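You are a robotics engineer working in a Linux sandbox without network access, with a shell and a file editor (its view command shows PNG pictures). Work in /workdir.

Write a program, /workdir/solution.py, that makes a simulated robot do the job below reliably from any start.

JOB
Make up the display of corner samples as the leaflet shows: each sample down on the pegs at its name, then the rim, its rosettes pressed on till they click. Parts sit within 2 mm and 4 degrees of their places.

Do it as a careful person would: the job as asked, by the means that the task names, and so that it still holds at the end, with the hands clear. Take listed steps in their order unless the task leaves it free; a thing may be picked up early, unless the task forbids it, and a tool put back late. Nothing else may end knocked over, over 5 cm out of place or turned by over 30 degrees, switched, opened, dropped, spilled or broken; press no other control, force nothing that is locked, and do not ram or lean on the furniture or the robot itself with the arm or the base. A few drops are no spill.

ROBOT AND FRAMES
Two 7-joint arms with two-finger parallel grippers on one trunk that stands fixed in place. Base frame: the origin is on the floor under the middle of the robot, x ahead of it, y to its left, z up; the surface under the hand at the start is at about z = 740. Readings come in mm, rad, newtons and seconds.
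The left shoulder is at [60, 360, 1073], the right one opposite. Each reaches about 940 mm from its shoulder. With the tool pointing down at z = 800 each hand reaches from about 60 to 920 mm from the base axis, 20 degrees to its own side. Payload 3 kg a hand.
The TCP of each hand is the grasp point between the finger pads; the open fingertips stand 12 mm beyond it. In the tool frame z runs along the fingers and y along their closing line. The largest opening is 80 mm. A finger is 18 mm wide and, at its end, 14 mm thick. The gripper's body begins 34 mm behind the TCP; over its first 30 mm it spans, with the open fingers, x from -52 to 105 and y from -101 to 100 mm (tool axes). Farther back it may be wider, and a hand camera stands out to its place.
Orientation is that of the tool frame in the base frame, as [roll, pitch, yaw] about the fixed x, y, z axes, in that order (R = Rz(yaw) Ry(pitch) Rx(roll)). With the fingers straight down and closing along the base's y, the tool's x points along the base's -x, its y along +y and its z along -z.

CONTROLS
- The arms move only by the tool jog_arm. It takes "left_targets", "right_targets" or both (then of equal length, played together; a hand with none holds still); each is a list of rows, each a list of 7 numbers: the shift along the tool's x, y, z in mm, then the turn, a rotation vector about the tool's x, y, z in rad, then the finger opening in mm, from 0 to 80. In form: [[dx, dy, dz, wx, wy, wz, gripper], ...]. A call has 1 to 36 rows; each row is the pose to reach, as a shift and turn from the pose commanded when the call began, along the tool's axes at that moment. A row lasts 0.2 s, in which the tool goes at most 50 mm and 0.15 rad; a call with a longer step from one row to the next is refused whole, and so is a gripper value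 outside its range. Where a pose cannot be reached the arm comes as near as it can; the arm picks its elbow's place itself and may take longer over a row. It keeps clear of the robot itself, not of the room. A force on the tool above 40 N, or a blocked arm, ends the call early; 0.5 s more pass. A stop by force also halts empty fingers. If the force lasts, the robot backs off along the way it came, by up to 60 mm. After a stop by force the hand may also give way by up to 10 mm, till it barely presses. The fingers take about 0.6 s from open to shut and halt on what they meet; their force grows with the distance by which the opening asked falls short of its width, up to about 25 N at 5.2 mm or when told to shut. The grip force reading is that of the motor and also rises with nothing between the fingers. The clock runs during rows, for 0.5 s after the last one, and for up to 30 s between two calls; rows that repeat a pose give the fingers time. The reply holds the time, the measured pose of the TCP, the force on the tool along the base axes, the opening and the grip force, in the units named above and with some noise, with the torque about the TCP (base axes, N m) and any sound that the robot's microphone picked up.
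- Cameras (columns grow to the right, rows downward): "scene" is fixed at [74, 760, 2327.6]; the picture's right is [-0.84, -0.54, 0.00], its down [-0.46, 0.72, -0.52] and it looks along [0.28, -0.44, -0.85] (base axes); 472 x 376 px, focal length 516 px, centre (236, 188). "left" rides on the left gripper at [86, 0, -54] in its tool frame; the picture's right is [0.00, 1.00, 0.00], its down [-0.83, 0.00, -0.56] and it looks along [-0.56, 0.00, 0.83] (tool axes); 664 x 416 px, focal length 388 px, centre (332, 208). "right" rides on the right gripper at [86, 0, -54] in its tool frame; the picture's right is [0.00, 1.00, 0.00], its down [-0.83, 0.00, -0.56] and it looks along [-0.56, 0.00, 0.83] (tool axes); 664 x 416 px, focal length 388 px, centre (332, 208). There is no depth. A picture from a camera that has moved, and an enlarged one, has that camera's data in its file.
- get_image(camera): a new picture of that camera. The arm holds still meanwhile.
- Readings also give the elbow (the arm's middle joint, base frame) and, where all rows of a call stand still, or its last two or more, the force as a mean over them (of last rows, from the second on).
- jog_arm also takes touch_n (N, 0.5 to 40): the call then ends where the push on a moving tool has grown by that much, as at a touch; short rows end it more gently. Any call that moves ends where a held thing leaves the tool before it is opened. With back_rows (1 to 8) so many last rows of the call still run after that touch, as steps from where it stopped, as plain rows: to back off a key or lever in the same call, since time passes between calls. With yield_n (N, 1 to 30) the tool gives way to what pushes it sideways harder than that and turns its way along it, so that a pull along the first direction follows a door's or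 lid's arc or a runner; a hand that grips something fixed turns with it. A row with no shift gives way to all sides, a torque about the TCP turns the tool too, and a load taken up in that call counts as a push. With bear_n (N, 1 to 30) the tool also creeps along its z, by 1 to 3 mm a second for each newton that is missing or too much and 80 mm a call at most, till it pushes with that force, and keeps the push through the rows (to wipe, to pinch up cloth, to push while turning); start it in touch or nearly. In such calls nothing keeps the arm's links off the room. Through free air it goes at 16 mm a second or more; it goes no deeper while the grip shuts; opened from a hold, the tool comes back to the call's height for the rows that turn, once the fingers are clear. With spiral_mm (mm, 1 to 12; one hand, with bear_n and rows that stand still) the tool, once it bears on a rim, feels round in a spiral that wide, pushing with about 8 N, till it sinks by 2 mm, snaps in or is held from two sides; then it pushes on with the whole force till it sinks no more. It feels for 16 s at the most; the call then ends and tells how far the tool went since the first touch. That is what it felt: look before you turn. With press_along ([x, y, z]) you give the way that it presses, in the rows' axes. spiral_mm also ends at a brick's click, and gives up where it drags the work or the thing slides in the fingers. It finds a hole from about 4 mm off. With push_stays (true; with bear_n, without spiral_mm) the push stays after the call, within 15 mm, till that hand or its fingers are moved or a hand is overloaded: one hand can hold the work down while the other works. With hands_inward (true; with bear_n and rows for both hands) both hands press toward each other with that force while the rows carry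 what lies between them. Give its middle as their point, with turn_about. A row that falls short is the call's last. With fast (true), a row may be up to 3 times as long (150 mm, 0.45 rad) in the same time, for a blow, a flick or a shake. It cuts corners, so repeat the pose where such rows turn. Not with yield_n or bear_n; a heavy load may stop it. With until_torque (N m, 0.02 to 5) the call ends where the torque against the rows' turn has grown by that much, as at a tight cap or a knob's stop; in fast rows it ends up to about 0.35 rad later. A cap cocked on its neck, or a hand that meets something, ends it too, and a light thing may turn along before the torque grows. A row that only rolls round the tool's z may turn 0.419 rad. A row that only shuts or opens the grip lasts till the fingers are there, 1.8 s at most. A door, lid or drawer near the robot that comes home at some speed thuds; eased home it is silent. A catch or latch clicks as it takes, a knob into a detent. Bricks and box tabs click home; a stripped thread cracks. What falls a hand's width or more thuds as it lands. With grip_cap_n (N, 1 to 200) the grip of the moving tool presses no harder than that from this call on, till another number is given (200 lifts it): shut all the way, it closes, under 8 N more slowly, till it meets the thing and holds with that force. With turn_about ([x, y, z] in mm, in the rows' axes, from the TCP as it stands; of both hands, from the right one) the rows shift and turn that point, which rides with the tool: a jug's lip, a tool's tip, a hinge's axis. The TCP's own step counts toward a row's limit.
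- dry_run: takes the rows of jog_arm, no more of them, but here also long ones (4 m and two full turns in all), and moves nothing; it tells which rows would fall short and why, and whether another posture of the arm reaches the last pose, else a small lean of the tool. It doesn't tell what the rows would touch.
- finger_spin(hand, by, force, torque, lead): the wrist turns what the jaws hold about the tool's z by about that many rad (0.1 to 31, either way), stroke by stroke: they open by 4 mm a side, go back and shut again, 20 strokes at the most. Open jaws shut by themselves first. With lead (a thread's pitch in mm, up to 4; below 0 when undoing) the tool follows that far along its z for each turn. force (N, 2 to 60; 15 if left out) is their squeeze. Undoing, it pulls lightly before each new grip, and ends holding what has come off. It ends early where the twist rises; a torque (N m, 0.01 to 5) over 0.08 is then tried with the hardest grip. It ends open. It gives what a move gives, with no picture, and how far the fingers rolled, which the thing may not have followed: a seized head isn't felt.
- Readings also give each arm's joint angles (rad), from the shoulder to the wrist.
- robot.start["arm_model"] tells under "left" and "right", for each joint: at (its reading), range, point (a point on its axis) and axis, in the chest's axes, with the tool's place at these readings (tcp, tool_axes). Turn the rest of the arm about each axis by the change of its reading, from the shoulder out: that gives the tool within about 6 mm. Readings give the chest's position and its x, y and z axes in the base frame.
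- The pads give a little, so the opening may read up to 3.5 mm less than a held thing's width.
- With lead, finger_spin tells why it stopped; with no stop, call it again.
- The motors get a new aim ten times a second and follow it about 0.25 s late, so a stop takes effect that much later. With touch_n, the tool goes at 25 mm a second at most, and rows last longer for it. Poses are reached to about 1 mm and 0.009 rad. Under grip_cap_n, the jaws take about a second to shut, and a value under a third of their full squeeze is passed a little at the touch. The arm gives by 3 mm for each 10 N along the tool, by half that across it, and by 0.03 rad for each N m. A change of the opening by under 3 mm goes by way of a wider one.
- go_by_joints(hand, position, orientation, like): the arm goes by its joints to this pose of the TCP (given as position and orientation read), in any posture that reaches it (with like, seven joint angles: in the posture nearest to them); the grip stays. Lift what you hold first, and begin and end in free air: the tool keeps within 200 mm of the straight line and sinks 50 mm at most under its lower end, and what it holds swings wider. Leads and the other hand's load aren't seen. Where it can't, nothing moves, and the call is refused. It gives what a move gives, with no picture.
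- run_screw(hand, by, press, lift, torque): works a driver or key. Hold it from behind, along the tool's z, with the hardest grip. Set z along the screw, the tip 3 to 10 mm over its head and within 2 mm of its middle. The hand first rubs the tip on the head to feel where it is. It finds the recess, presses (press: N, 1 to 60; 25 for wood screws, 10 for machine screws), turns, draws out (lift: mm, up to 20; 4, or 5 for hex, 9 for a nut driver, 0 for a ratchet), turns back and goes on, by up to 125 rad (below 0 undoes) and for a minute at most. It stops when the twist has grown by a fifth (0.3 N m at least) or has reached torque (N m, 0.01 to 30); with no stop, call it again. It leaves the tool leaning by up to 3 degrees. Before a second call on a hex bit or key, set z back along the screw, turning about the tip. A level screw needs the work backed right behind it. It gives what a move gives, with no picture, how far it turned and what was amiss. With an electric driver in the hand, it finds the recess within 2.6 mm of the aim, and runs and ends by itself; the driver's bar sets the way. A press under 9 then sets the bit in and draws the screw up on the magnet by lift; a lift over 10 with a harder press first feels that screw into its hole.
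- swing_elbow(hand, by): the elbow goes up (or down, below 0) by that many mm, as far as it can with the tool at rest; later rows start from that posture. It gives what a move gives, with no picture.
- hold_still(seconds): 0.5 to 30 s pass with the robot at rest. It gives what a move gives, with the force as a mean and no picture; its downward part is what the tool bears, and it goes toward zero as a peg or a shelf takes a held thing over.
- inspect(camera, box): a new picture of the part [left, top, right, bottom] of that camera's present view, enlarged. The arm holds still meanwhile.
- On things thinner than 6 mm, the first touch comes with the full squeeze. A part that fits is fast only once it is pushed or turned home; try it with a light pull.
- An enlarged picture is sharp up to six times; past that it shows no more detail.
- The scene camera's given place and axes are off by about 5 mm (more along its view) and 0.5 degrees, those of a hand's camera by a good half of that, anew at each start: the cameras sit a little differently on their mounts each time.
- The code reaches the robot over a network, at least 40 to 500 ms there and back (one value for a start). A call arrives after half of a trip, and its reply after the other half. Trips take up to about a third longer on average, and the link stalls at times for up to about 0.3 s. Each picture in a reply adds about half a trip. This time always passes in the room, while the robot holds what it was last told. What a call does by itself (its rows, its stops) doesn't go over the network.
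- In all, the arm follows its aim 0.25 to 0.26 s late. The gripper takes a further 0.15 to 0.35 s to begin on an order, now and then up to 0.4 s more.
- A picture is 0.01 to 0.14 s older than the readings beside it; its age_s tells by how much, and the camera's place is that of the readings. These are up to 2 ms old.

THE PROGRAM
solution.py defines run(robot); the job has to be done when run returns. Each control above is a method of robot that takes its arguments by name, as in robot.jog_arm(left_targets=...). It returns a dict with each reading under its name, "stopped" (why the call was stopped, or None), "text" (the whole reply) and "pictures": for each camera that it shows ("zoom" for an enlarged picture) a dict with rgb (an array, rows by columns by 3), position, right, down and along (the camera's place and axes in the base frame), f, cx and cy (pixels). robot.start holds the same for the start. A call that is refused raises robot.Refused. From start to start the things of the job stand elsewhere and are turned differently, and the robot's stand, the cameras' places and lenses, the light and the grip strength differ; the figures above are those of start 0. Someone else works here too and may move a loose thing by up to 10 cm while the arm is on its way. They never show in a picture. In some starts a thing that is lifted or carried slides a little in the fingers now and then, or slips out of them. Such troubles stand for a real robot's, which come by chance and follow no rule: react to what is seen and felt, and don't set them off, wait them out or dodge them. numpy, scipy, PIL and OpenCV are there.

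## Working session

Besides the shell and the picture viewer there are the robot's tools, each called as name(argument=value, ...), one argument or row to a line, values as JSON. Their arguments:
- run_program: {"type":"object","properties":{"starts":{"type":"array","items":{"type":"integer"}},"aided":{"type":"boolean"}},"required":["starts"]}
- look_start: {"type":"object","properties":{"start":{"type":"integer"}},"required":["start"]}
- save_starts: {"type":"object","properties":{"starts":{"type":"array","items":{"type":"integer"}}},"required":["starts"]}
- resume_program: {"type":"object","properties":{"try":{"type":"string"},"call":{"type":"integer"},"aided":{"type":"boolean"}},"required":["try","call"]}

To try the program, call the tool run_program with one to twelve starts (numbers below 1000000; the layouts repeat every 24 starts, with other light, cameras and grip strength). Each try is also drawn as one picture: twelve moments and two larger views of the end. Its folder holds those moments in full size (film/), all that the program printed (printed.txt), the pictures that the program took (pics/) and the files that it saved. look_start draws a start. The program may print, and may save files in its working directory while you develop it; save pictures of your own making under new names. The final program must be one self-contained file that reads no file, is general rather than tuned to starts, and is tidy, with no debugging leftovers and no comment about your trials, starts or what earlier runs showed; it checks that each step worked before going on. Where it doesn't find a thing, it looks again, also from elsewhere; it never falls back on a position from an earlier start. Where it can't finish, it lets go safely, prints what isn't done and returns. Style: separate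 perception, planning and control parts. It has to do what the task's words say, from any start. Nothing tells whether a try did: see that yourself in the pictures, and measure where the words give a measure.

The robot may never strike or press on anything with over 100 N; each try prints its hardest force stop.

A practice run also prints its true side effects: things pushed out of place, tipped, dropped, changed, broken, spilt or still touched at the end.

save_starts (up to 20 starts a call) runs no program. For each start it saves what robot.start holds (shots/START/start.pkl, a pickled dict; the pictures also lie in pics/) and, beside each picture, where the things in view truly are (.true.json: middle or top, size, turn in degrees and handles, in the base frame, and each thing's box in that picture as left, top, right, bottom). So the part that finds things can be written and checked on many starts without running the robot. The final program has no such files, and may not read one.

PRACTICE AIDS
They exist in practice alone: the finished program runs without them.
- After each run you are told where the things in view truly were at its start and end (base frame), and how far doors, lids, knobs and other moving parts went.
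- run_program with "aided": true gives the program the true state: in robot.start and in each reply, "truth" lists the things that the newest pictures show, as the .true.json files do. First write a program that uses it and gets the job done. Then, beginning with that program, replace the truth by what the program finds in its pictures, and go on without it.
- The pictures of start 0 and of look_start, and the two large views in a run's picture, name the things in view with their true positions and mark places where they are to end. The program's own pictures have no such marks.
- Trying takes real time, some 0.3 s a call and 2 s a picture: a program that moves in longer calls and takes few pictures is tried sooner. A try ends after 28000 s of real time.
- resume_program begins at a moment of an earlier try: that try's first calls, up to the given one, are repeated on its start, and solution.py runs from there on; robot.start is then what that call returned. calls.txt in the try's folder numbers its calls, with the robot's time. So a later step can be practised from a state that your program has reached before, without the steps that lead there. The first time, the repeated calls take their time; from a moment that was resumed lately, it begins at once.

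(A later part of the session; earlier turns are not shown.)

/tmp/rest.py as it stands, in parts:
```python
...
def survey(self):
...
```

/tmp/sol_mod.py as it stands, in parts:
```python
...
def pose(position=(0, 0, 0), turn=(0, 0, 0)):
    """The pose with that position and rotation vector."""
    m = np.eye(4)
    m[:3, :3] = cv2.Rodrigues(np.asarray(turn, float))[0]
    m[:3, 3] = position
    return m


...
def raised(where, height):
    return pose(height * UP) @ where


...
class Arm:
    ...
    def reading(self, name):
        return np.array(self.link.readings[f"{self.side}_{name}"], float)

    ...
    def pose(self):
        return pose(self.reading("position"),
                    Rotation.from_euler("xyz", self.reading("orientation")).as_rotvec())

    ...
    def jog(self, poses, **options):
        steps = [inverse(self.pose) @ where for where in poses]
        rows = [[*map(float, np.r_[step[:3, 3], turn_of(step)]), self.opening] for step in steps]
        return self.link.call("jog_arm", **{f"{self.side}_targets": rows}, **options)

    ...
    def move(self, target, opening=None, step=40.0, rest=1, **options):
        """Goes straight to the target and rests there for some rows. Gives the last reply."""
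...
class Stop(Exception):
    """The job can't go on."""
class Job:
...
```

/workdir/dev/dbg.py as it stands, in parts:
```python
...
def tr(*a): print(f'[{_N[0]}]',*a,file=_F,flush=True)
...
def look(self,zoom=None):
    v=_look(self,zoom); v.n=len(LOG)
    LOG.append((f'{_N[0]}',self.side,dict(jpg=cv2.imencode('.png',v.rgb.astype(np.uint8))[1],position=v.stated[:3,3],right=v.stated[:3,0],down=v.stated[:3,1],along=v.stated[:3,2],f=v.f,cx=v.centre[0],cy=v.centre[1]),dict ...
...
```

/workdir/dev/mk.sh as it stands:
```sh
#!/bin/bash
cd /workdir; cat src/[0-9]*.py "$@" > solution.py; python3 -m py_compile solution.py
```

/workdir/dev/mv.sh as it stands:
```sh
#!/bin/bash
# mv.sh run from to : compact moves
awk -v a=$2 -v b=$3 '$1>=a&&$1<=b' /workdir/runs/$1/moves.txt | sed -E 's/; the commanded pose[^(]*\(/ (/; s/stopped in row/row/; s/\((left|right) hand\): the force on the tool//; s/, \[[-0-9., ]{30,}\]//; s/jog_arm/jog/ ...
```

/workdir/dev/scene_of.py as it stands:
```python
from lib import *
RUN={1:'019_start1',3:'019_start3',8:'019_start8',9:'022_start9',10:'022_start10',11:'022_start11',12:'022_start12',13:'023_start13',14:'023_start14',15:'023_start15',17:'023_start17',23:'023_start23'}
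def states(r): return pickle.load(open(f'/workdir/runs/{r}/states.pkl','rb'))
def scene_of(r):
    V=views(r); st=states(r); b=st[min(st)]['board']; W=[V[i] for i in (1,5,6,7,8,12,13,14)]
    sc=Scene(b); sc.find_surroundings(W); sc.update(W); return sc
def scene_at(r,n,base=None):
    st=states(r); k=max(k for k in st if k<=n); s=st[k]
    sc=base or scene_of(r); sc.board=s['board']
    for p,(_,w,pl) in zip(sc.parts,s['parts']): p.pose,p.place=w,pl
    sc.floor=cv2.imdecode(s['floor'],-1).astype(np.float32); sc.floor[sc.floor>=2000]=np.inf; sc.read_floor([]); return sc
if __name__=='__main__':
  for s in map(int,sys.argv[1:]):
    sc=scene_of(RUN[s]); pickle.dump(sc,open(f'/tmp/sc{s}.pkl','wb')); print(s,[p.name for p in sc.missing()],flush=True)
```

View /workdir/view/m.png

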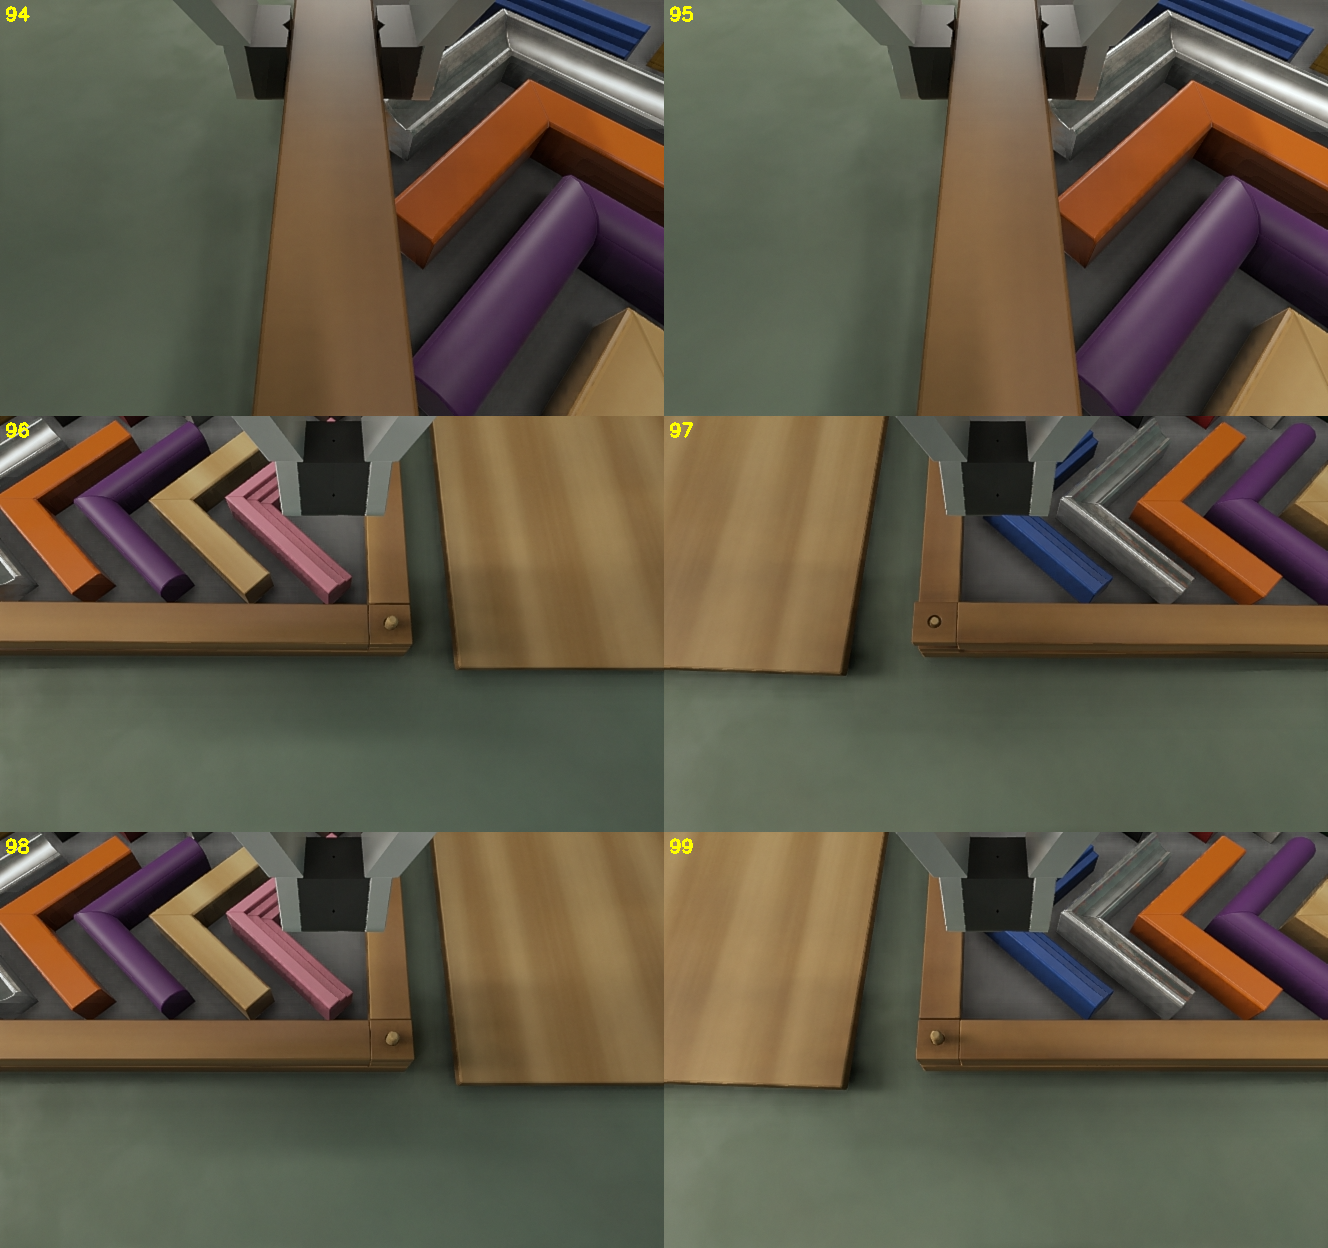

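```bash
cd /workdir; for r in 026_start1 026_start22 026_start11; do echo == $r; awk '/MOVE (long|short)/{f=1} /MOVE rosette/{f=0} f' runs/$r/trace.txt | grep -E "MOVE|lowered|press|RECOVER|sits|refit" | sed -E 's/ +/ /g; s/\[ /[/g; s/pics.*//; s/ t0.0//g' | grep -vE "refit .* True \[-?0\.[0-9 ]* -?0" | cut -c1-150; done
```

```text
== 026_start1
[403] MOVE short left [661.3 329.6 750.9] y-0.2 spot [0. 0.] lean 0 open 38 off [0. -0.] c0.0 spare100 -> 0 [655.1 105.1 754.4] y0.0 t 707.1
[414] lowered -0.2 F [0.2 0.2 2.6] xy [-0.3 0.7] al (4, 0.46)
[421] press [765.1 105.2 768.4] 0.3
[425] press [545.1 105. 768.4] 0.2
[429] sits short True (('[-1. 0.4 0. ] r[-0. 0. -0.1]', 0.71), 0.71, [83, 84])
[433] refit short True [-2.3 -0.8 -1.7] r[-5.7 2.7 0.6] q0.73 
[436] MOVE short left [608.4 426.1 749.2] y23.5 t6.3 spot [0. 0.] lean 6 open 38 off [0. 0.] c0.0 spare52 -> None [455.2 -6. 739.9] y-90.0 t 761.6
[451] refit short True [-0. 1. 0.] r[-0. -0. 0.4] q0.77 
[454] MOVE short right [455.3 -5.1 739.9] y-89.5 spot [-65.5 0. ] lean 0 open 38 off [-0. 0.] c0.9 spare100 -> 1 [655.3 -236.9 754.4] y0.0 t 790.4
[464] lowered -0.1 F [0.5 0.2 0.2] xy [0.4 0.3] al (3, 0.67)
[471] press [765.3 -236.9 768.4] 0.3
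[475] press [545.3 -236.9 768.4] 0.3
[479] sits short True (('[0.1 -0.2 0. ] r[-0. 0. -0.]', 0.64), 0.64, [93, 94])
[486] MOVE long right [680.1 -440.6 750.9] y0.0 spot [20.5 0. ] lean 0 open 34 off [0. -0.] c1.6 spare100 -> 1 [514.3 -66. 754.4] y90.0 t 841.6
[498] lowered -0.5 F [3.2 0.9 -0.3] xy [-0.7 -0.4] al (5, 1.99)
[506] press [514.1 74.2 768.4] 0.3
[513] press [514.2 -205.8 768.4] 0.5
[517] sits long True (('[-0.7 -0.1 0. ] r[-0. 0. -0.]', 0.64), 0.64, [99, 100])
[524] MOVE long right [680.3 -488.6 750.9] y0.1 spot [-24.9 0. ] lean 10 open 38 off [0. -0.] c0.6 spare86 -> 0 [796.9 -65.7 762.4] y90.0 t4.0 t 903.4
[535] lowered 10.3 F [0.1 -0.3 -1.9] xy [-0.4 0.3] al (3, 0.61)
[542] press [796.1 74.5 768.4] 1.2
[548] press [795.6 -205.5 768.4] 7.0
[557] press [796.3 74.4 768.4] 1.1
[563] press [795.8 -205.6 768.4] 7.0
[567] RECOVER a long rail does not sit in its place
[576] MOVE long left [795. -65.5 757.7] y90.1 t5.4 spot [-120. 0.] lean 1 open 35 off [-0.9 1.8] c9.8 spare6 -> None [440.2 -64.8 739.9] y-90.0 t 1003
[595] MOVE long right [441.5 -65. 739.9] y-89.7 spot [-24.9 0. ] lean 0 open 38 off [-0. -0.] c0.1 spare95 -> 0 [796.9 -65.5 762.4] y89.9 t4.0 t 1033.
[603] lowered 7.7 F [1.2 0. -0.6] xy [-1.2 0.1] al (1, 0.48)
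[611] press [796.2 74.5 768.4] 0.3
[618] press [796. -205.5 768.4] 0.3
[622] sits long False (('[-1.6 -0.1 0. ] r[-0. -0. 0.1]', 0.68), 0.68, [117, 118])
[622] refit long True [-2.6 -0.2 0. ] r[-0. -0. 0.1] q0.68 
[627] press [795.4 74.5 768.4] 0.2
[633] press [794.8 -205.5 768.4] 0.2
[637] sits long False (('[-1.3 -0.2 -0. ] r[-0. -0. 0.2]', 0.72), 0.72, [119, 120])
[637] refit long True [-1.5 -0.2 -0. ] r[-0. -0. 0.2] q0.72 
[637] RECOVER a long rail does not sit in its place
[643] refit long True [0.8 1.3 -0. ] r[0. 0. -0.] q0.57 
[646] refit long True [-0. -2. -0.] r[0. -0. 0.] q0.63 
[646] MOVE long left [794.4 -66.4 754.4] y90.0 spot [-120. 0.] lean 0 open 34 off [0. 0.2] c7.9 spare5 -> None [439. -64.8 739.9] y-90.0 t 1132.0
[664] MOVE long right [440. -65.4 739.9] y-89.9 spot [-70.4 0. ] lean 0 open 38 off [-0. -0.] c1.0 spare83 -> 0 [795. -65.5 762.4] y89.9 t 1161.5
[672] lowered 12.3 F [-0.6 -0.7 -0.3] xy [0.7 0.2] al (1, 0.62)
[680] press [795.1 74.4 768.4] 0.5
[686] press [794.6 -205.6 768.4] 0.2
[690] sits long True (('[-1. -0. 0.] r[-0. -0. 0.1]', 0.69), 0.69, [129, 130])
== 026_start22
[365] MOVE short left [652.7 525. 739.3] y0.9 spot [0. 0.] lean 0 open 38 off [-0. 0.] c0.0 spare100 -> 0 [654.5 204.8 753.8] y0.1 t 659.4
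[373] lowered -0.4 F [-0.7 1. -0.2] xy [-0.1 0. ] al (1, 0.49)
[380] press [764.5 204.9 767.8] 1.0
[384] press [544.5 204.6 767.8] 0.9
[388] sits short True (('[-0.4 -0.3 0. ] r[-0. -0. -0.]', 0.76), 0.76, [75, 76])
[395] MOVE short left [656.9 416.7 750.3] y4.0 spot [-65.5 0. ] lean 0 open 38 off [-0. 0.] c0.9 spare100 -> 1 [655.1 -137.2 753.8] y0.1 t 707.3
[405] lowered 16.3 F [0.6 0.2 -0.5] xy [0.2 -0.2] al (2, 0.45)
[413] press [765.2 -137. 767.8] 0.9
[419] press [545.2 -137.3 767.8] 0.7
[423] sits short True (('[0.2 -0.6 -0. ] r[-0. 0. 0.1]', 0.75), 0.75, [81, 82])
[433] MOVE long right [569.1 -446.1 739.3] y179.8 spot [-115.9 0. ] lean 0 open 38 off [0. 0.] c2.7 spare64 -> 1 [513.9 33.6 753.8] y90.1 t 781.0
[446] lowered -0.4 F [2.1 -0.8 0.3] xy [-0.3 0.3] al (5, 1.59)
[453] press [513.7 173.4 767.8] 0.8
[457] press [514.5 -106.6 767.8] 0.9
[461] sits long True (('[-0.3 -0.1 0. ] r[0. 0. 0.1]', 0.7), 0.7, [87, 88])
[497] MOVE long right [526.9 -366.2 750.3] y-3.1 spot [-70.4 0. ] lean 10 open 38 off [0. -0.] c1.5 spare51 -> 0 [796.1 34.2 753.8] y90.2 t 903.1
[511] lowered 3.7 F [-1. -0.4 1.2] xy [0.1 0.4] al (5, 1.14)
[518] press [795.8 174.1 767.8] 14.4
[524] press [796.8 -105.9 767.8] 3.0
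[528] refit long True [2.6 -1.2 -0. ] r[0. 0. -1.3] q0.51 
[534] press [795.8 173.2 767.8] 14.2
[539] press [795.6 -106.8 767.8] 2.1
[543] RECOVER a long rail does not sit in its place
[549] refit long True [-1.9 -3. 3.2] r[0.3 1. -0.7] q0.53 
[552] refit long True [2.5 3.2 -3.5] r[0.3 -1.2 0.8] q0.71 
[558] MOVE long left [795.7 34. 757.5] y90.0 t1.1 spot [-115.9 0. ] lean 9 open 28 off [0. -0.] c8.3 spare43 -> 0 [795.6 33.2 753.8] y-90.0 t 1016.4
[568] lowered 12.0 F [0.7 1.1 -0.1] xy [0.4 0.1] al (3, 0.76)
[575] press [795.5 173. 767.8] 7.8
[581] press [795.4 -107. 767.8] 1.7
[590] press [795.5 173. 767.8] 7.7
[595] press [795.4 -107. 767.8] 1.7
[599] RECOVER a long rail does not sit in its place
[605] refit long True [-2.2 -0.5 3.1] r[0.3 0.9 -0.7] q0.51 
[608] refit long True [2.8 0.5 -3.8] r[0.3 -1.3 0.8] q0.70 
[608] MOVE long left [795.4 33.7 757. ] y90.0 t1.4 spot [-115.9 0. ] lean 9 open 28 off [0. -0.] c8.2 spare42 -> 0 [795.4 33. 753.8] y-90.0 t 1111.4
[621] lowered 0.0 F [0.8 0.6 1.1] xy [-0.2 0.3] al (5, 1.04)
[628] press [795.3 172.9 767.8] 0.8
[634] press [795.4 -107.1 767.8] 1.0
[638] sits long True (('[-0.4 -0.3 -0. ] r[0. 0. 0.2]', 0.73), 0.73, [126, 127])
== 026_start11
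[361] MOVE short left [665.9 304.9 750.4] y177.1 spot [0. 0.] lean 0 open 34 off [0. -0.] c1.5 spare53 -> 0 [654.6 105.1 753.9] y0.1 t 786.3
[372] lowered -0.1 F [0.4 1. 1.5] xy [0.9 0.3] al (4, 0.77)
[379] press [764.6 105.3 767.9] 0.6
[383] press [544.6 105. 767.9] 0.9
[387] sits short True (('[-0.5 0.3 -0. ] r[0. 0. -0.1]', 0.74), 0.74, [74, 75])
[394] MOVE short left [668.8 352.6 750.4] y177.0 spot [0. 0.] lean 0 open 38 off [0. 0.] c0.0 spare100 -> None [454.7 -36.1 739.4] y-90.0 t 854.5
[412] MOVE short right [455.1 -36.7 739.4] y-90.2 spot [-65.5 0. ] lean 0 open 38 off [0. 0.] c0.9 spare97 -> 1 [655. -236.9 753.9] y0.1 t 891.3
[422] lowered 0.2 F [0.2 2.4 -0.1] xy [-0.1 -0.4] al (3, 0.64)
[429] press [765. -236.7 767.9] 0.9
[433] press [545. -237. 767.9] 0.8
[437] sits short True (('[-0.4 -0.1 0. ] r[-0. 0. -0.]', 0.76), 0.76, [84, 85])
[441] refit long True [1.1 0.1 -0. ] r[0. 0. -0.] q0.77 
[444] MOVE long right [679.9 -440.9 750.4] y0.2 spot [20.5 0. ] lean 0 open 38 off [0. -0.] c0.1 spare100 -> 1 [513.8 -66.1 753.9] y90.1 t 957.5
[456] lowered -0.1 F [-0.7 0.1 0.2] xy [-0.1 0.4] al (5, 0.74)
[464] press [513.3 74. 767.9] 0.7
[470] press [514. -206. 767.9] 0.9
[474] sits long True (('[-0.4 0.4 0. ] r[0. -0. -0.2]', 0.72), 0.72, [90, 91])
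[482] MOVE long right [642.8 -564.9 739.4] y164.3 spot [-70.4 0. ] lean 0 open 38 off [-0. 0.] c1.0 spare100 -> 0 [796.4 -65.2 761.9] y90.2 t4.0 t 104
[495] lowered 11.6 F [-0.2 -1.2 -0.6] xy [-0.4 -0.4] al (4, 0.66)
[502] press [795.5 74.5 767.9] 0.8
[508] press [796. -205.5 767.9] 0.9
[512] sits long True (('[-0.3 -0.4 -0. ] r[0. -0. -0.1]', 0.77), 0.77, [96, 97])
```

```bash
cd /workdir; cat src/45_plan.py
```

```text
# ======================================================================================
# Planning: grips, moves and routes
# ======================================================================================

@dataclass(frozen=True)
class Grip:
    width: float
    clearance: float      # of the fingertips over what the part lies on
    most_rise: float      # how much higher than that the fingers may take it


GRIPS = {"sample": Grip(LEG_WIDTH, 4.0, 3.0), "short": Grip(RAIL_WIDTH, 3.2, 4.5), "long": Grip(RAIL_WIDTH, 3.2, 4.5),
         "rosette": Grip(2 * ROSETTE_PROFILE[0][0], 2.7, 3.5)}
LEANS = np.array([0, 10, -10, 20, -20, 26, -26, 32, 37, 42, 47, 51]) * DEG      # about the closing line
SIDE_ROLL = 12 * DEG
SWEEPS = (0, 12, -12, 26, -26)      # how far one finger may draw a rosette along as the two shut
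TIP_BEYOND, FINGER_HALF, WIDEST = 11.5, 9.0, 80
# The room that the open fingers leave round the part, the room round them, and what that costs.
PICK_ROOMS = ((8, 4, 0), (6, 2, 1.5), (3, 1, 5), (2, 0, 12))


@dataclass(eq=False)
class Hold:
    """A way to hold a part."""
    spot: np.ndarray      # a frame under the gripped spot, in the part's frame; y is the closing line
    tool: np.ndarray      # the tool in the part's frame
    cost: float
    exact: bool           # whether the part's place in the hand is known well enough to seat it


def grip_spots(name):
    """Where a part can be gripped: (frame, cost, whether it may be seated so)."""
    if name == "rosette":
        return [(pose((ahead, 0, 0)), abs(ahead) / 3, ahead == 0) for ahead in (0, 3, -3, 5.5)]
    if name in SLOTS:
        # Near a leg's end, with the corner toward the camera, the fingers fit between neighbours.
        return [(flat_pose(*((along, 9) if leg == 0 else (9, along)), 0, (leg + back) * np.pi / 2),
                 0.3 * back + (70 - along) / 20, along == 70 and not back)
                for leg in (0, 1) for along in (70, 55, 40) for back in (0, 2)]
    # Beside a seated rail there is room for a finger only between the samples' ends.
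    between = FIRST_TIP_Y - LEG * np.sqrt(0.5) - SLOT_PITCH * np.arange(0.5, 5)
    seating = [0, ROW_X] if name == "short" else abs(between)
    others = [0, 45, 90, 120, RAIL_LENGTH[name] / 2 - 32]
    return [(pose((along, 0, 0)), (along / 70) ** 2, exact) for exact, spots in ((True, seating), (False, others))
            for along in sorted({sign * spot for spot in spots for sign in (1, -1)})]


@cache
def holds_of(name):
    holds = []
    for spot, cost, exact in grip_spots(name):
        for lean in LEANS:
            height = GRIPS[kind_of(name)].clearance + TIP_BEYOND * np.cos(lean) + FINGER_HALF * abs(np.sin(lean))
            tool = spot @ tool_pose(height * UP, 0, (0, lean, 0))
            inside = np.abs(apply(tool, HAND)[:, None] - SHAPES[name].boxes[:, :3]) < SHAPES[name].boxes[:, 3:] + 4
            if not inside.all(2).any():
                upright = name != "rosette" or abs(lean) < 27 * DEG
                holds.append(Hold(spot, tool, cost + (lean / (15 * DEG)) ** 2, exact and upright))
    if name == "rosette":       # one that has tumbled is met from the side, or even from below
        holds += [Hold(np.eye(4), tool_pose(5 * UP, 0, (0, lean * DEG, 0)) @ pose(-depth * UP), 8 + abs(lean) / 8, False)
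                  for lean in (*range(-35, -70, -10), *range(57, 170, 8)) for depth in (5, 8)]
    return holds


def bite(name, tool):
    """How much of the part's wall the pads cover at most. tool: its pose in the part's frame."""
    if name != "rosette":
        return np.inf
    wall = ROSETTE_PROFILE[1][1]
    x, _, z = apply(inverse(tool), np.linspace(0, wall, 20)[:, None] * UP).T
    return wall * np.mean((abs(x) < FINGER_HALF + 0.5) & (z < TIP_BEYOND))


def centred_between_pads(where, hold):
    """A part's pose in the tool's frame, once the pads have turned and pushed it to lie between them."""
    spot = where @ hold.spot @ pose(7 * UP)
    wanted = np.sign(spot[1, 1]) * np.array([0, 1, 0])
    turn = pose(turn=np.cross(spot[:3, 1], wanted))
    return pose(spot[:3, 3] * [1, 0, 1]) @ turn @ pose(-spot[:3, 3]) @ where


@dataclass(eq=False)
class Pick:
    side: str
    hold: Hold
    stance: np.ndarray    # the part's pose, of those that are alike the one that the hold refers to
    tool: np.ndarray
    opening: float
    cost: float
    square: bool          # whether the fingers meet the part just as the hold has it

    def follow(self, part, before):
        """Goes along with a new measure of the part. False if the change calls for a new plan."""
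        change = part.pose @ inverse(before)
        if part.name == "rosette" and tilt_of(inverse(before) @ part.pose) < 10 * DEG:
            change = pose(part.middle - apply(before, part.shape.middle))
        shift = (change @ self.tool - self.tool)[:3, 3]
        self.tool, self.stance = change @ self.tool, change @ self.stance
        return np.linalg.norm(shift) < 2.5 and np.linalg.norm(turn_of(change)) < 3 * DEG


@dataclass(eq=False)
class Ending:
    """A way to bring a part to its place."""
    side: str
    hold: Hold
    target: np.ndarray    # the part's pose when it is let go
    place: int
    cost: float


@dataclass(eq=False)
class Move:
    part: Part
    pick: Pick
    target: np.ndarray
    place: int = None     # None where the part is only set aside


@dataclass(eq=False)
class Load:
    """A part in the hand."""
    part: Part
    hold: Hold
    where: np.ndarray     # the part's pose in the tool's frame


def release_poses(name):
    """Poses about its seat at which a part may be let go, with their costs.

    A long rail may be let go once it is on the posts, where the hand can't follow it down.
    """
    poses = [(np.eye(4), 0)]
    if name == "long":
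        poses += [(pose(rise * UP) @ pose(10 * UP, (roll * DEG, 0, 0)) @ pose(-10 * UP), 1 + abs(roll) / 3)
                  for rise, roll in ((4, 0), (4, 4), (4, -4), (8, 0), (8, 4), (8, -4), (8, 8), (8, -8))]
    return poses


def put_downs(name, tool):
    """Where the tool may let go of a part, from where that will lie, with costs; level first.

    tool: its pose in the part's frame. Where the hand leans too far, the part is let go tilted.
    """
    shape = SHAPES[name]
    fingers = apply(raised(tool, -2), finger_points(round(GRIPS[kind_of(name)].width)))
    body, choices = np.vstack([shape.points, fingers]), []
    for angle in sorted(range(-112, 113, 8), key=abs):
        turn = pose(shape.middle, angle * DEG * tool[:3, 1]) @ pose(-shape.middle)
        turned = raised(turn @ tool, -apply(turn, body)[:, 2].min())
        if apply(turned, HAND)[:, 2].min() > 4:
            choices.append((turned, (angle / 5) ** 2))
    return choices


class Planner:
    def __init__(self, scene, reaches):
        self.scene, self.reaches = scene, reaches
        self.failed = []      # poses of the tool at which a grip went wrong

    # ---- taking a part up

    def pick_at(self, name, hold, stance, roll, sweep, room):
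        """The tool's pose, opening and cost for this hold, and whether it meets the part squarely.

        The hand is rolled about the part, and stands aside by sweep. None if there is no room.
        """
        grip = GRIPS[kind_of(name)]
        pivot = hold.spot @ pose(7 * UP)
        centred = stance @ pivot @ pose(turn=(roll, 0, 0)) @ inverse(pivot) @ hold.tool
        if sweep and abs(room.overlap(stance, [sweep * hold.tool[:3, 1]], 0)) > 2:
            return None
        for play, slack, cost in PICK_ROOMS:
            least = round(grip.width + 2 * play + 10 * abs(np.sin(roll)))
            opening = min(least + 2 * abs(sweep), WIDEST)
            tool = centred @ pose((0, np.sign(sweep) * (opening - least) / 2, 0))
            fingers = finger_points(opening, opening - grip.width if sweep else 0)
            rise = max(room.overlap(tool, fingers, slack) + 1.2, 0)
            if rise <= grip.most_rise:
                rise = max(room.overlap(tool, HAND, slack + 1) + 1, rise)
            tool = raised(tool, rise)
            if rise <= grip.most_rise and (lack := max(5 - bite(name, inverse(stance) @ tool), 0)) < 2.8:
                doubt = 6 * sum(np.linalg.norm(other[:3, 3] - tool[:3, 3]) < 12
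                                and np.linalg.norm(turn_of(inverse(other) @ tool)) < 0.4 for other in self.failed)
                cost += rise + lack ** 2 + doubt + (roll / (6 * DEG)) ** 2 / 2 + np.sqrt(abs(sweep) / 4)
                return tool, opening, cost, rise < 1 and abs(roll) < 0.01 and not sweep
        return None

    def picks(self, part, room, holds, awkward):
        """The free ways to take the part with these holds; awkward: also with the hand rolled or aside."""
        stances = part.pose @ likenesses(part.name)
        for hold in holds:
            tools = stances @ hold.tool
            spares = np.max([reach.spare(tools) for reach in self.reaches.values()], axis=0)
            for stance in stances[(spares > (-60 if awkward else 0)) & (tools[:, 2, 2] < -0.5)]:
                slant = np.arcsin((stance @ hold.spot)[2, 1])
                if not awkward:
                    ways = [(0, 0)]
                elif part.name == "rosette":
                    ways = [(-slant, sweep) for sweep in SWEEPS if abs(slant) < 0.2]
                else:
                    ways = [(roll, 0) for roll in {0, -slant / 2, -slant, SIDE_ROLL - slant, -SIDE_ROLL - slant}]
                for tool, opening, cost, square in filter(None, (
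                        self.pick_at(part.name, hold, stance, *way, room) for way in ways)):
                    for side, reach in self.reaches.items():
                        if (strain := reach.strain(tool)) < np.inf:
                            yield Pick(side, hold, stance, tool, opening, cost + hold.cost + strain, square)

    def difficulty(self, part):
        """The cost of the plainest way to take the part."""
        if part.pose is None:
            return np.inf
        picks = self.picks(part, Room(self.scene, [part], firm=True), holds_of(part.name), tilt_of(part.pose) > 2 * DEG)
        return min((pick.cost for pick in picks), default=part.middle[0])

    # ---- putting it down

    def endings(self, part):
        """For each arm, hold and free place, the best way to seat the part."""
        room, name = Room(self.scene, [part]), part.name
        taken = {other.place for other in self.scene.parts if other.name == name and other is not part}
        releases, release_costs = zip(*release_poses(name))
        gap = round(GRIPS[kind_of(name)].width)
        rooms = ((gap + 8, 3, 0), (gap, 1, 1))
        endings = []
        for place, seat in enumerate(seats_of(name)):
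            if place in taken:
                continue
            targets = (self.scene.board @ seat @ likenesses(name)[:, None] @ releases).reshape(-1, 4, 4)
            for hold in holds_of(name):
                for side, reach in self.reaches.items() if hold.exact else ():
                    tools = targets @ hold.tool
                    costs = hold.cost + reach.strain(tools) + np.resize(release_costs, len(tools))
                    best = None
                    for k in np.argsort(costs):
                        if costs[k] >= (best.cost if best else np.inf):
                            break
                        extra = next((cost for opening, slack, cost in rooms
                                      if room.hand_fits(tools[k], opening, slack)), np.inf)
                        extra += 3 * (room.overlap(tools[k], HAND, 6) > -2)
                        if costs[k] + extra < (best.cost if best else np.inf):
                            best = Ending(side, hold, targets[k], place, costs[k] + extra)
                    endings += [best] if best else []
        return sorted(endings, key=lambda ending: ending.cost)

    def free_poses(self, part, room):
        """Poses on the bare table in front of the board with room round the part, and their costs."""
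        scene = self.scene
        room_round = cv2.distanceTransform((room.heights < scene.table + 1).astype(np.uint8), cv2.DIST_L2, 5)
        x, y = np.mgrid[-350:-170:15, -480:481:15].reshape(2, -1)
        middles = apply(scene.board, np.c_[x, y, np.full(len(x), -BOARD_THICKNESS)])
        outline = surface_points(part.shape.boxes * [1, 1, 0, 1, 1, 0], 20) - part.shape.middle * [1, 1, 0]
        poses, costs = [], []
        for yaw in np.arange(0, 360, 30 if part.name in RAIL_LENGTH else 45) * DEG:
            turn = flat_pose(0, 0, 0, yaw)
            around = room_round[tuple(scene.cells(middles[:, None] + apply(turn, outline)))].min(1)
            for middle, free in zip(middles[around > 18], around[around > 18]):
                poses.append(pose(middle) @ turn @ pose(-part.shape.middle * [1, 1, 0]))
                costs.append(max(36 - free, 0) / 3)
        return np.array(poses).reshape(-1, 4, 4), np.array(costs)

    def parking(self, part, grips, endings, room):
        """Where to set the part aside, so that it can be seated from there.

        grips: (side, tool in the part's frame, cost). Gives the number of the grip to use, and the pose.
        """
        poses, costs = self.free_poses(part, room)
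        onward = np.full(len(poses), 30.0)
        for ending in endings[:24]:
            tools = poses[:, None] @ likenesses(part.name)[::3 if part.name == "rosette" else 1] @ ending.hold.tool
            way = np.linalg.norm(poses[:, :2, 3] - ending.target[:2, 3], axis=1) / 300
            onward = np.minimum(onward, ending.cost + way + self.reaches[ending.side].strain(tools).min(1))
        costs = costs + onward + np.linalg.norm(poses[:, :2, 3] - part.pose[:2, 3], axis=1) / 300
        totals = np.array([cost + costs + self.reaches[side].strain(poses @ tool) for side, tool, cost in grips])
        opening = round(GRIPS[kind_of(part.name)].width + 14)
        for index in np.argsort(totals, axis=None)[:300]:
            i, j = np.unravel_index(index, totals.shape)
            if totals[i, j] < np.inf and room.overlap(poses[j] @ grips[i][1], finger_points(opening), 6) < 2 \
                    and room.overlap(poses[j] @ grips[i][1], HAND, 10) < -3:
                return i, poses[j]
        return None

    def refuge(self, side, load):
        """Where to set aside a part that is already in the hand. None if there is no room."""
        part = load.part
        grips = [(side, tool, cost) for tool, cost in put_downs(part.name, inverse(load.where))[:3]]
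        found = grips and self.parking(part, grips, self.endings(part), Room(self.scene, [part]))
        return found[1] if found else None

    def put_down(self, side, load, target):
        """The tool's pose at which to let the load go, so that it comes to lie at the target."""
        room, gap = Room(self.scene, [load.part]), round(GRIPS[kind_of(load.part.name)].width)
        tools = (target @ tool for tool, _ in put_downs(load.part.name, inverse(load.where))[:3])
        return next((tool for tool in tools if self.reaches[side].spare(tool) > 0
                     and room.hand_fits(raised(tool, 2), gap, 1)), None)

    # ---- what to do next

    def seating_move(self, part, endings, room):
        if tilt_of(part.pose) > 2 * DEG:
            return None
        best, move = np.inf, None
        picks = self.picks(part, room, list({ending.hold: 0 for ending in endings}), awkward=False)
        for pick in picks:
            for ending in endings:
                way = np.linalg.norm(ending.target[:2, 3] - part.middle[:2]) / 300
                cost = pick.cost + ending.cost - pick.hold.cost + way
                if (pick.square and pick.hold is ending.hold and pick.side == ending.side and cost < best
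                        and cost < endings[0].cost + 12):
                    best, move = cost, Move(part, pick, ending.target, ending.place)
        return move

    def parking_move(self, part, endings, room):
        plain = tilt_of(part.pose) < 2 * DEG and part.name != "rosette"
        picks = list(self.picks(part, room, holds_of(part.name), awkward=False)) if plain else []
        picks = picks or list(self.picks(part, room, holds_of(part.name), awkward=True))
        picks = [pick for side in SIDES
                 for pick in sorted((p for p in picks if p.side == side), key=lambda p: p.cost)[:10]]
        picks = [pick for pick in picks if put_downs(part.name, pick.hold.tool)]
        grips = [(pick.side, put_downs(part.name, pick.hold.tool)[0][0], pick.cost) for pick in picks]
        found = grips and self.parking(part, grips, endings, room)
        return Move(part, picks[found[0]], found[1]) if found else None

    def hindrances(self, part, waiting):
        """The fewest loose parts, nearest first, without which this one could be taken."""
        own = apply(part.pose, part.shape.skin)
        apart = {other: cdist(own, apply(other.pose, other.shape.skin)).min()
                 for other in self.scene.known(waiting) if other.place is None}
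        near = sorted((other for other in apart if apart[other] < 60), key=apart.get)
        for group in [[other] for other in near] + [near] * (len(near) > 1):
            room = Room(self.scene, [part, *group], firm=True)
            holds = [hold for hold in holds_of(part.name) if hold.cost < 5]
            if any(self.picks(part, room, holds, awkward=tilt_of(part.pose) > 2 * DEG)):
                yield from group

    def next_move(self, part, waiting=()):
        """The move that seats the part or, failing that, brings that nearer. None if there is none.

        waiting: the parts that this one is in the way of; it is then only set aside.
        """
        room, endings = Room(self.scene, [part], firm=True), self.endings(part)
        move = (not waiting and self.seating_move(part, endings, room)) or self.parking_move(part, endings, room)
        if move:
            return move
        waiting = [*waiting, part]
        moves = (self.next_move(other, waiting) for other in self.hindrances(part, waiting))
        return next(filter(None, moves), None)

    # ---- routes and poses for the empty hand

    def route(self, side, start, goal, opening, load=None):
        """A free way to the goal: for each leg its end, and whether the arm may swing there by its joints."""
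        reach, scene = self.reaches[side], self.scene
        room = Room(scene, [load.part] if load else [])
        points = np.vstack([HAND, surface_points(finger_boxes(opening), 8)]
                           + ([apply(load.where, surface_points(load.part.shape.boxes, 10))] if load else []))

        def in_the_open(tool):
            x, y, _ = apply(inverse(scene.board), tool[:3, 3])
            return pose(scene.board[:3, :3] @ [min(x, -130) - x, np.clip(y, -250, 250) - y, 0]) @ tool

        def leg(a, b):
            """Its cost, and whether it is a swing."""
            line = reach.path(a, b, 20, 0.08)
            if len(line) > 2 and all(room.overlap(tool, points, 20) < -12
                                     for tool in reach.swing(reach.joints_for(a), reach.joints_for(b))):
                return len(line) + 8 + 10 * max(-reach.spare(b), 0), True
            if any(room.overlap(tool, points, 1) > -4 for tool in line):
                return np.inf, False
            return 5 * len(line) + np.maximum(-reach.spare(np.array(line)), 0).sum(), False

        best, legs = np.inf, None
        for height in scene.table + np.array([0, 85, 130, 200]):
            first, last = (raised(tool, max(height - tool[2, 3], 0)) for tool in (start, goal))
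            climb = sum(6 + rise / 10 for rise in (first[2, 3] - start[2, 3], last[2, 3] - goal[2, 3]) if rise)
            for via in ([], [in_the_open(first)], [in_the_open(last)], [in_the_open(first), in_the_open(last)]):
                stops = [first, *via, last]
                least = sum(len(reach.path(a, b, 20, 0.08)) + 4 for a, b in zip(stops, stops[1:]))
                if climb + least + 4 < best:
                    costs, swings = zip(*map(leg, stops, stops[1:]))
                    if climb + sum(costs) < best:
                        best, legs = climb + sum(costs), list(zip([*stops, goal], [False, *swings, False]))
        return legs

    def lookout(self, side, mount, point, distance, yaw, pitch):
        """A free pose, as near as may be to the one asked, from which the camera looks at the point."""
        room, choices = Room(self.scene), []
        for turn in np.arange(-180, 180, 30):
            for tilt in (30, 15, 0, -15, -30):
                for farther in (1, 1.25, 1.6):
                    tool = look_pose(mount, point, distance * farther, yaw + turn * DEG, tilt * DEG)
                    cost = (abs(turn) / 30 + abs(tilt - pitch / DEG) / 12 + 5 * (farther - 1)
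                            + self.reaches[side].strain(tool))
                    choices.append((cost, tool))
        for cost, tool in sorted(choices, key=lambda choice: choice[0]):
            if (cost < np.inf and room.overlap(tool, HAND, 20) < -20
                    and room.overlap(tool, finger_points(80), 20) < -20):
                return tool
        return None

    def press_pose(self, point):
        """The arm and the pose with which the shut fingertips rest on that point."""
        room, choices = Room(self.scene), []
        for yaw in np.arange(0, 360, 30) * DEG:
            for lean in LEANS[:5]:
                lowest_edge = pose((-FINGER_HALF * np.sign(lean), 0, TIP_BEYOND))
                tool = flat_pose(*point, yaw) @ tool_pose((0, 0, 0), 0, (0, lean, 0)) @ inverse(lowest_edge)
                choices += [(reach.strain(tool) + (lean / (8 * DEG)) ** 2, side, tool)
                            for side, reach in self.reaches.items()]
        for cost, side, tool in sorted(choices, key=lambda choice: choice[0]):
            if cost < np.inf and room.hand_fits(raised(tool, 1.5), 0, 3):
                return side, tool
        return None


def look_pose(mount, point, distance, yaw, pitch):
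    """The tool's pose at which its camera has the point in the middle of its picture."""
    tool = flat_pose(0, 0, 0, yaw) @ pose(turn=(0, pitch, 0)) @ DOWN
    tool[:3, 3] = point - apply(tool @ mount, (0, 0, distance))
    return tool
```

```bash
cd /workdir/dev; ls; cat restore.py; ls x*.py | tail -3; cat $(ls -t x*.py | head -1); cd ..; dev/mv.sh 026_start22 508 524; dev/mv.sh 026_start1 533 548
```

```text
ba.py
ba2.py
base.py
base2.py
cal0.pkl
cals.pkl
dbg.py
e1.py
e2.py
e3.py
e4.py
e5.py
e6.py
ed.py
geo.py
lib.py
mk.sh
mos.py
mosaic.py
mv.sh
only_survey.py
pl.sh
prof.py
restore.py
ros.sh
scene_of.py
t2.py
t_board.py
t_col.py
t_fit.py
t_hint.py
t_hm.py
t_leaf.py
t_maps.py
t_peg.py
t_plan.py
t_q.py
t_rail.py
t_ros.py
t_ros2.py
t_ros3.py
t_ros4.py
t_ros5.py
t_ros6.py
t_ros7.py
t_ros8.py
t_ros9.py
t_rv.py
t_rv2.py
t_scene.py
t_slab.py
t_tilt.py
t_tq.py
t_trk.py
t_v.py
t_w.py
tr.sh
truth.py
x1.py
x10.py
x11.py
x2.py
x3.py
x4.py
x5.py
x6.py
x7.py
x8.py
x9.py
xbase.py
# restore.py RUN N -> /tmp/rest.py : dev-only code that restores the job's state of that call
from scene_of import *
import base64,zlib
r,n=sys.argv[1],int(sys.argv[2]); st=states(r); k=max(k for k in st if k<=n); s=st[k]; print('states at',list(st),'using',k)
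ST=pickle.load(open('/workdir/shots/0/start.pkl','rb')); pic={h:{a:b for a,b in ST['pictures'][h].items() if a!='rgb'} for h in SIDES}
if 'fixed' not in s: s['fixed']=cv2.imencode('.png',np.uint16(scene_of(r).fixed*10))[1]; s['low']=st[min(st)]['board']
blob=base64.b64encode(zlib.compress(pickle.dumps((s,{**{a:b for a,b in ST.items() if a not in('truth','text')},'pictures':pic})))).decode()
open('/tmp/rest.py','w').write(f'''
import base64,zlib
_S,_R=pickle.loads(zlib.decompress(base64.b64decode("{blob}")))
def _init(self,robot,_i=Link.__init__):
    _i(self,robot); self.readings=dict(_R)
Link.__init__=_init
def survey(self):
    self.link.call("hold_still",seconds=0.5); _N[0]+={n}
    for h,a in self.arms.items(): a.camera.__dict__.update(_S['cams'][h]); a.opening=float(np.clip(a.gap,0,80))
    sc=self.scene=Scene(_S['low']); sc.board=_S['board']; sc.leaflet=_S['leaflet']; sc.walls=[]; sc.table_colour=_S['colour']
    for p,(_,w,pl) in zip(sc.parts,_S['parts']): p.pose,p.place=w,pl
    sc.floor=cv2.imdecode(_S['floor'],-1).astype(np.float32); sc.floor[sc.floor>=2000]=np.inf; sc.read_floor([])
    sc.fixed=cv2.imdecode(_S['fixed'],-1).astype(np.float32)/10
    self.planner=Planner(sc,{{h:a.reach for h,a in self.arms.items()}})
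    self.active=min(SIDES,key=lambda h:self.arms[h].pose[2,3]); JOB.append(self); snap(self)
Job.survey=survey
''')
x8.py
x9.py
xbase.py
def work(self):
    self.survey(); sc=self.scene; arm=self.use('left')
    for x,y in ((905,235),(905,260),(900,290),(870,255),(880,330),(930,300),(910,350)):
        tool=tool_pose((x,y,sc.table+16),0,(0,-26*DEG,0))
        self.travel(arm,raised(tool,110),0) if x==905 and y==235 else arm.move(raised(tool,110),step=15)
        r=arm.lower(108,touch=2); tr('probe',x,y,'model',round(sc.ground[tuple(sc.cells(np.array((x,y))))]-sc.table),'tip',apply(arm.pose,(9,0,11.5))-sc.table*UP,arm.reading('contact_force'),r['stopped'] and 'touch')
        arm.move(raised(tool,110),step=15)
    # the leaflet: push near its left foot
    p=apply(sc.leaflet,(12*np.tan(30*DEG),190,12)); t=tool_pose((0,0,0),np.pi,(0,-40*DEG,0)); tip=apply(t,(9,0,11.5)); t[:3,3]=p+(0,0,6)-tip; t=pose((-14,0,0))@t
    room=Room(sc); tr('leaf',t[:3,3],room.overlap(t,HAND,3),room.overlap(t,finger_points(0),2),arm.reach.spare(t))
    self.travel(arm,raised(t,60),0); arm.move(t,step=8,touch_n=5); arm.look()
    for k in range(4):
        r=arm.move(pose((8,0,0))@arm.pose,step=2,touch_n=12); tr('push',(arm.pose-t)[:3,3],arm.reading('contact_force'),r['stopped'])
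        if r['stopped']: break
    arm.look(); arm.move(pose((-10,0,30))@arm.pose,step=8); self.look_at(p,300)
Job.work=work
508 921.8 jog ('right' [795.8 -36.9 795.5] [1.6 0.5 -0.9] 21.3) 
509 923.0 jog ('right' [796.2 -36.3 794.8] [0.2 0.0 -0.6] 21.3) 
510 924.3 jog ('right' [796.3 -36.3 795.3] [0.5 -0.2 -0.2] 21.3) 
511 926.5 jog row 8  changed by  ('right' [796.6 -36.3 773.7] [-1.0 -0.4 1.2] 21.3) 
512 927.9 jog ('right' [795.7 -35.7 773.6] [-0.9 -0.2 -0.7] 25.7) 
513 930.0 jog ('right' [796.4 -36.6 817.5] [-0.4 -0.3 -0.6] 25.7) 
514 933.8 gj ('right' [399.8 -380.3 1059.7] [0.5 0.1 -0.4] 25.7) 
515 937.5 gj ('left' [796.4 173.9 821.2] [-0.5 0.2 0.1] 0.1) 
516 939.0 jog ('left' [796.0 173.9 803.0] [-0.2 -0.2 -0.1] 0.1) 
517 940.6 jog row 5  changed by  ('left' [796.0 174.2 793.7] [-0.7 0.4 0.8] 0.1) 
518 942.2 jog ('left' [795.6 174.2 821.2] [-0.3 -0.1 -0.4] 0.1) 
519 945.8 gj ('left' [400.7 379.8 1060.2] [-0.4 -0.1 0.2] 0.1) 
520 949.5 gj ('right' [796.6 -105.7 820.8] [-0.1 0.0 -0.9] 25.7) 
521 951.0 jog ('right' [796.9 -105.9 821.2] [0.2 0.6 -0.7] 0.0) 
522 952.4 jog ('right' [796.6 -106.1 803.0] [-0.1 -0.2 0.1] 0.0) 
523 954.9 jog ('right' [797.2 -105.4 782.3] [-2.2 -2.6 8.5] 0.0) 
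524 956.7 jog ('right' [796.6 -104.4 815.4] [-0.3 -0.4 0.7] 0.0) 
533 918.5 jog ('right' [796.4 -91.8 796.1] [-0.6 -0.3 -1.2] 21.1) 
534 919.6 jog ('right' [795.4 -90.5 796.0] [0.6 1.1 -0.8] 21.1) 
535 921.7 jog row 7  changed by  ('right' [795.4 -90.5 781.5] [0.1 -0.3 -1.9] 21.1) 
536 923.1 jog ('right' [795.5 -90.5 781.6] [0.2 0.5 0.4] 26.6) 
537 925.1 jog ('right' [795.9 -90.4 825.1] [0.6 -0.7 0.2] 26.6) 
538 928.6 gj ('right' [399.7 -380.8 1060.2] [0.2 0.7 0.2] 26.6) 
539 932.1 gj ('left' [802.3 70.8 823.3] [0.3 0.2 -0.4] 0.0) 
540 933.4 jog ('left' [801.8 71.4 805.0] [-0.7 -0.4 0.0] 0.0) 
541 935.8 jog ('left' [803.0 71.3 782.4] [0.1 0.7 5.0] 0.0) 
542 937.7 jog ('left' [801.6 71.7 819.8] [0.5 0.9 1.4] 0.0) 
543 941.3 gj ('left' [399.4 380.1 1060.3] [-0.2 0.2 0.1] 0.0) 
544 944.6 gj ('right' [795.6 -205.6 821.8] [-0.4 0.0 0.4] 26.6) 
545 946.0 jog ('right' [795.5 -205.6 821.6] [0.2 0.2 0.1] 0.0) 
546 947.4 jog ('right' [795.4 -204.8 803.8] [0.7 -0.8 -0.8] 0.0) 
547 949.4 jog row 7  changed by  ('right' [796.1 -205.5 786.9] [0.1 -0.4 -0.5] 0.0) 
548 951.2 jog ('right' [796.1 -205.3 821.5] [0.2 0.1 0.4] 0.0) 
```

```bash
cd /workdir/dev; python3 restore.py 026_start22 518; cat > x12.py <<'EOF'
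def work(self):
    self.survey(); arm=self.arms[self.active]
    z0=self.scene.board[2,3]+14+11.5
    def st(tag,r): tr(tag,r['time_s'],(arm.pose[:3,3]-(p0[0],p0[1],z0)),arm.reading('contact_force'),r['stopped'],r.get('heard'),r['text'][-330:].replace('\n',' | ') if tag=='spiral' else '')
    p0=arm.pose[:3,3]
    arm.look()
    r=arm.move(raised(arm.pose,z0+18-arm.pose[2,3]),step=10); st('down',r)
    for k in range(3):
        down=(-arm.pose[2,:3]).tolist()
        r=arm.jog([arm.pose]*4,bear_n=12,spiral_mm=4,press_along=down); st('spiral',r)
        if arm.pose[2,3]-z0<2: break
    arm.move(raised(arm.pose,45),step=10); arm.look()
    raise Stop('test')
Job.work=work
Job.finish=lambda s:None
EOF
cd ..; dev/mk.sh dev/dbg.py /tmp/rest.py dev/x12.py
```

```text
states at [56, 86, 143, 185, 214, 230, 252, 267, 282, 297, 312, 327, 348, 358, 388, 423, 461, 543, 599, 638, 661, 686, 715, 741, 781, 790] using 461
```

resume_program(
  try="026_start22",
  call=518,
)

```text
start 22: the program ran to its end; ended at 951 s after 6 calls; force stops 0; side effects: none; picture: runs/027_start22/film.png
truly, at the start (base frame, mm): gold corner sample middle [572.0, 316.0, 761.0], turned 139.0 degrees; black corner sample middle [677.0, -263.0, 760.0], turned 134.0 degrees; red corner sample middle [708.0, 325.0, 761.0], turned 139.0 degrees; white corner sample middle [768.0, -266.0, 761.0], turned 134.0 degrees; green corner sample middle [540.0, -260.0, 760.0], turned 134.0 degrees; brown corner sample middle [662.0, 322.0, 761.0], turned 139.0 degrees; blue corner sample middle [631.0, -262.0, 761.0], turned 134.0 degrees; silver corner sample middle [526.0, 313.0, 761.0], turned 139.0 degrees; orange corner sample middle [586.0, -261.0, 760.0], turned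 134.0 degrees; purple corner sample middle [753.0, 328.0, 761.0], turned 139.0 degrees; beige corner sample middle [722.0, -264.0, 760.0], turned 134.0 degrees; pink corner sample middle [617.0, 319.0, 761.0], turned 139.0 degrees; short rim rail middle [657.0, 417.0, 758.0], turned 4.0 degrees; long rim rail middle [527.0, -366.0, 758.0], turned 177.0 degrees; short rim rail middle [653.0, 525.0, 747.0], turned 1.0 degrees; long rim rail middle [569.0, -446.0, 747.0], turned 0.0 degrees
truly, at the end (base frame, mm): gold corner sample middle [720.0, 122.0, 764.0], turned -135.0 degrees; black corner sample middle [720.0, 77.0, 763.0], turned -135.0 degrees; red corner sample middle [720.0, 31.0, 764.0], turned -135.0 degrees; white corner sample middle [720.0, -14.0, 764.0], turned -135.0 degrees; green corner sample middle [720.0, -60.0, 763.0], turned -135.0 degrees; brown corner sample middle [720.0, -106.0, 764.0], turned -135.0 degrees; blue corner sample middle [589.0, 122.0, 764.0], turned -135.0 degrees; silver corner sample middle [589.0, 77.0, 764.0], turned -135.0 degrees; orange corner sample middle [589.0, 31.0, 763.0], turned -135.0 degrees; purple corner sample middle [589.0, -14.0, 764.0], turned -135.0 degrees; beige corner sample middle [590.0, -60.0, 763.0], turned -135.0 degrees; pink corner sample middle [589.0, -105.0, 764.0], turned -135.0 degrees; short rim rail middle [654.0, -138.0, 761.0], turned 0.0 degrees; long rim rail middle [796.0, 33.0, 761.0], turned 90.0 degrees; short rim rail middle [655.0, 204.0, 761.0], turned 0.0 degrees; long rim rail middle [513.0, 33.0, 761.0], turned 90.0 degrees
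Stopped: test.
Not done: a long rail, a rosette, a rosette, a rosette, a rosette.
```

```bash
cd /workdir; cat runs/027_start22/trace.txt | cut -c1-700; cat runs/027_start22/moves.txt | cut -c1-250
```

```text
[521] down 945.3 [ 0.4 -0.2 17.8] [-0.3 -0.2  0. ] None None 
[522]    !! 948.5 stopped in row 4 (left hand): it sank and bears again, or is held from two sides; the commanded pose is now the measured one {'the left tool went since the first touch': [-0.3, 0.4, -13.3]}
[522] spiral 948.5 [0.8 0.3 0.9] [-0.9  0.   0.9] stopped in row 4 (left hand): it sank and bears again, or is held from two sides; the commanded pose is now the measured one None turn about the tool's z of: [4.189, -2.094] | the left tool went since the first touch: [-0.3, 0.4, -13.3] | chest position: [-0.1, -0.3, 1072.9] | chest axes: [[1.0, 0.0, 0.0], [0.0, 1.0, 0.0], [0.0, 0.0, 1.0]] | stopped in row 4 (left hand): it sank and bears again, or is held from two sides; the commanded pose is now the measured one
[524] END real 12 in calls 12 cpu 1
1 943.4 hold_still None 
521 945.3 jog_arm None ('left', [795.8, 173.9, 797.1], [0.239, 1.03, 0.016, 1.176, -0.023, 0.939, 0.265], [-0.3, -0.2, 0.0], 0.0) 
522 948.5 jog_arm stopped in row 4 (left hand): it sank and bears again, or is held from two sides; the commanded pose is now the measured one ('left', [796.2, 174.4, 780.2], [0.234, 1.061, 0.019, 1.164, -0.017, 0.916, 0.258], [-0.9, 0.0, 0.9], 0.0) 
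523 950.3 jog_arm None ('left', [796.7, 174.6, 824.0], [0.232, 0.979, 0.021, 1.194, -0.016, 0.967, 0.257], [0.1, -0.2, 0.2], 0.0) 
```

```bash
cd /workdir/dev; python3 restore.py 026_start1 548; cd ..; dev/mk.sh dev/dbg.py /tmp/rest.py dev/x12.py
```

```text
states at [56, 83, 132, 151, 198, 220, 242, 259, 274, 293, 315, 332, 354, 370, 387, 396, 429, 479, 517, 567, 637, 690, 712, 743, 770, 810, 840] using 517
```

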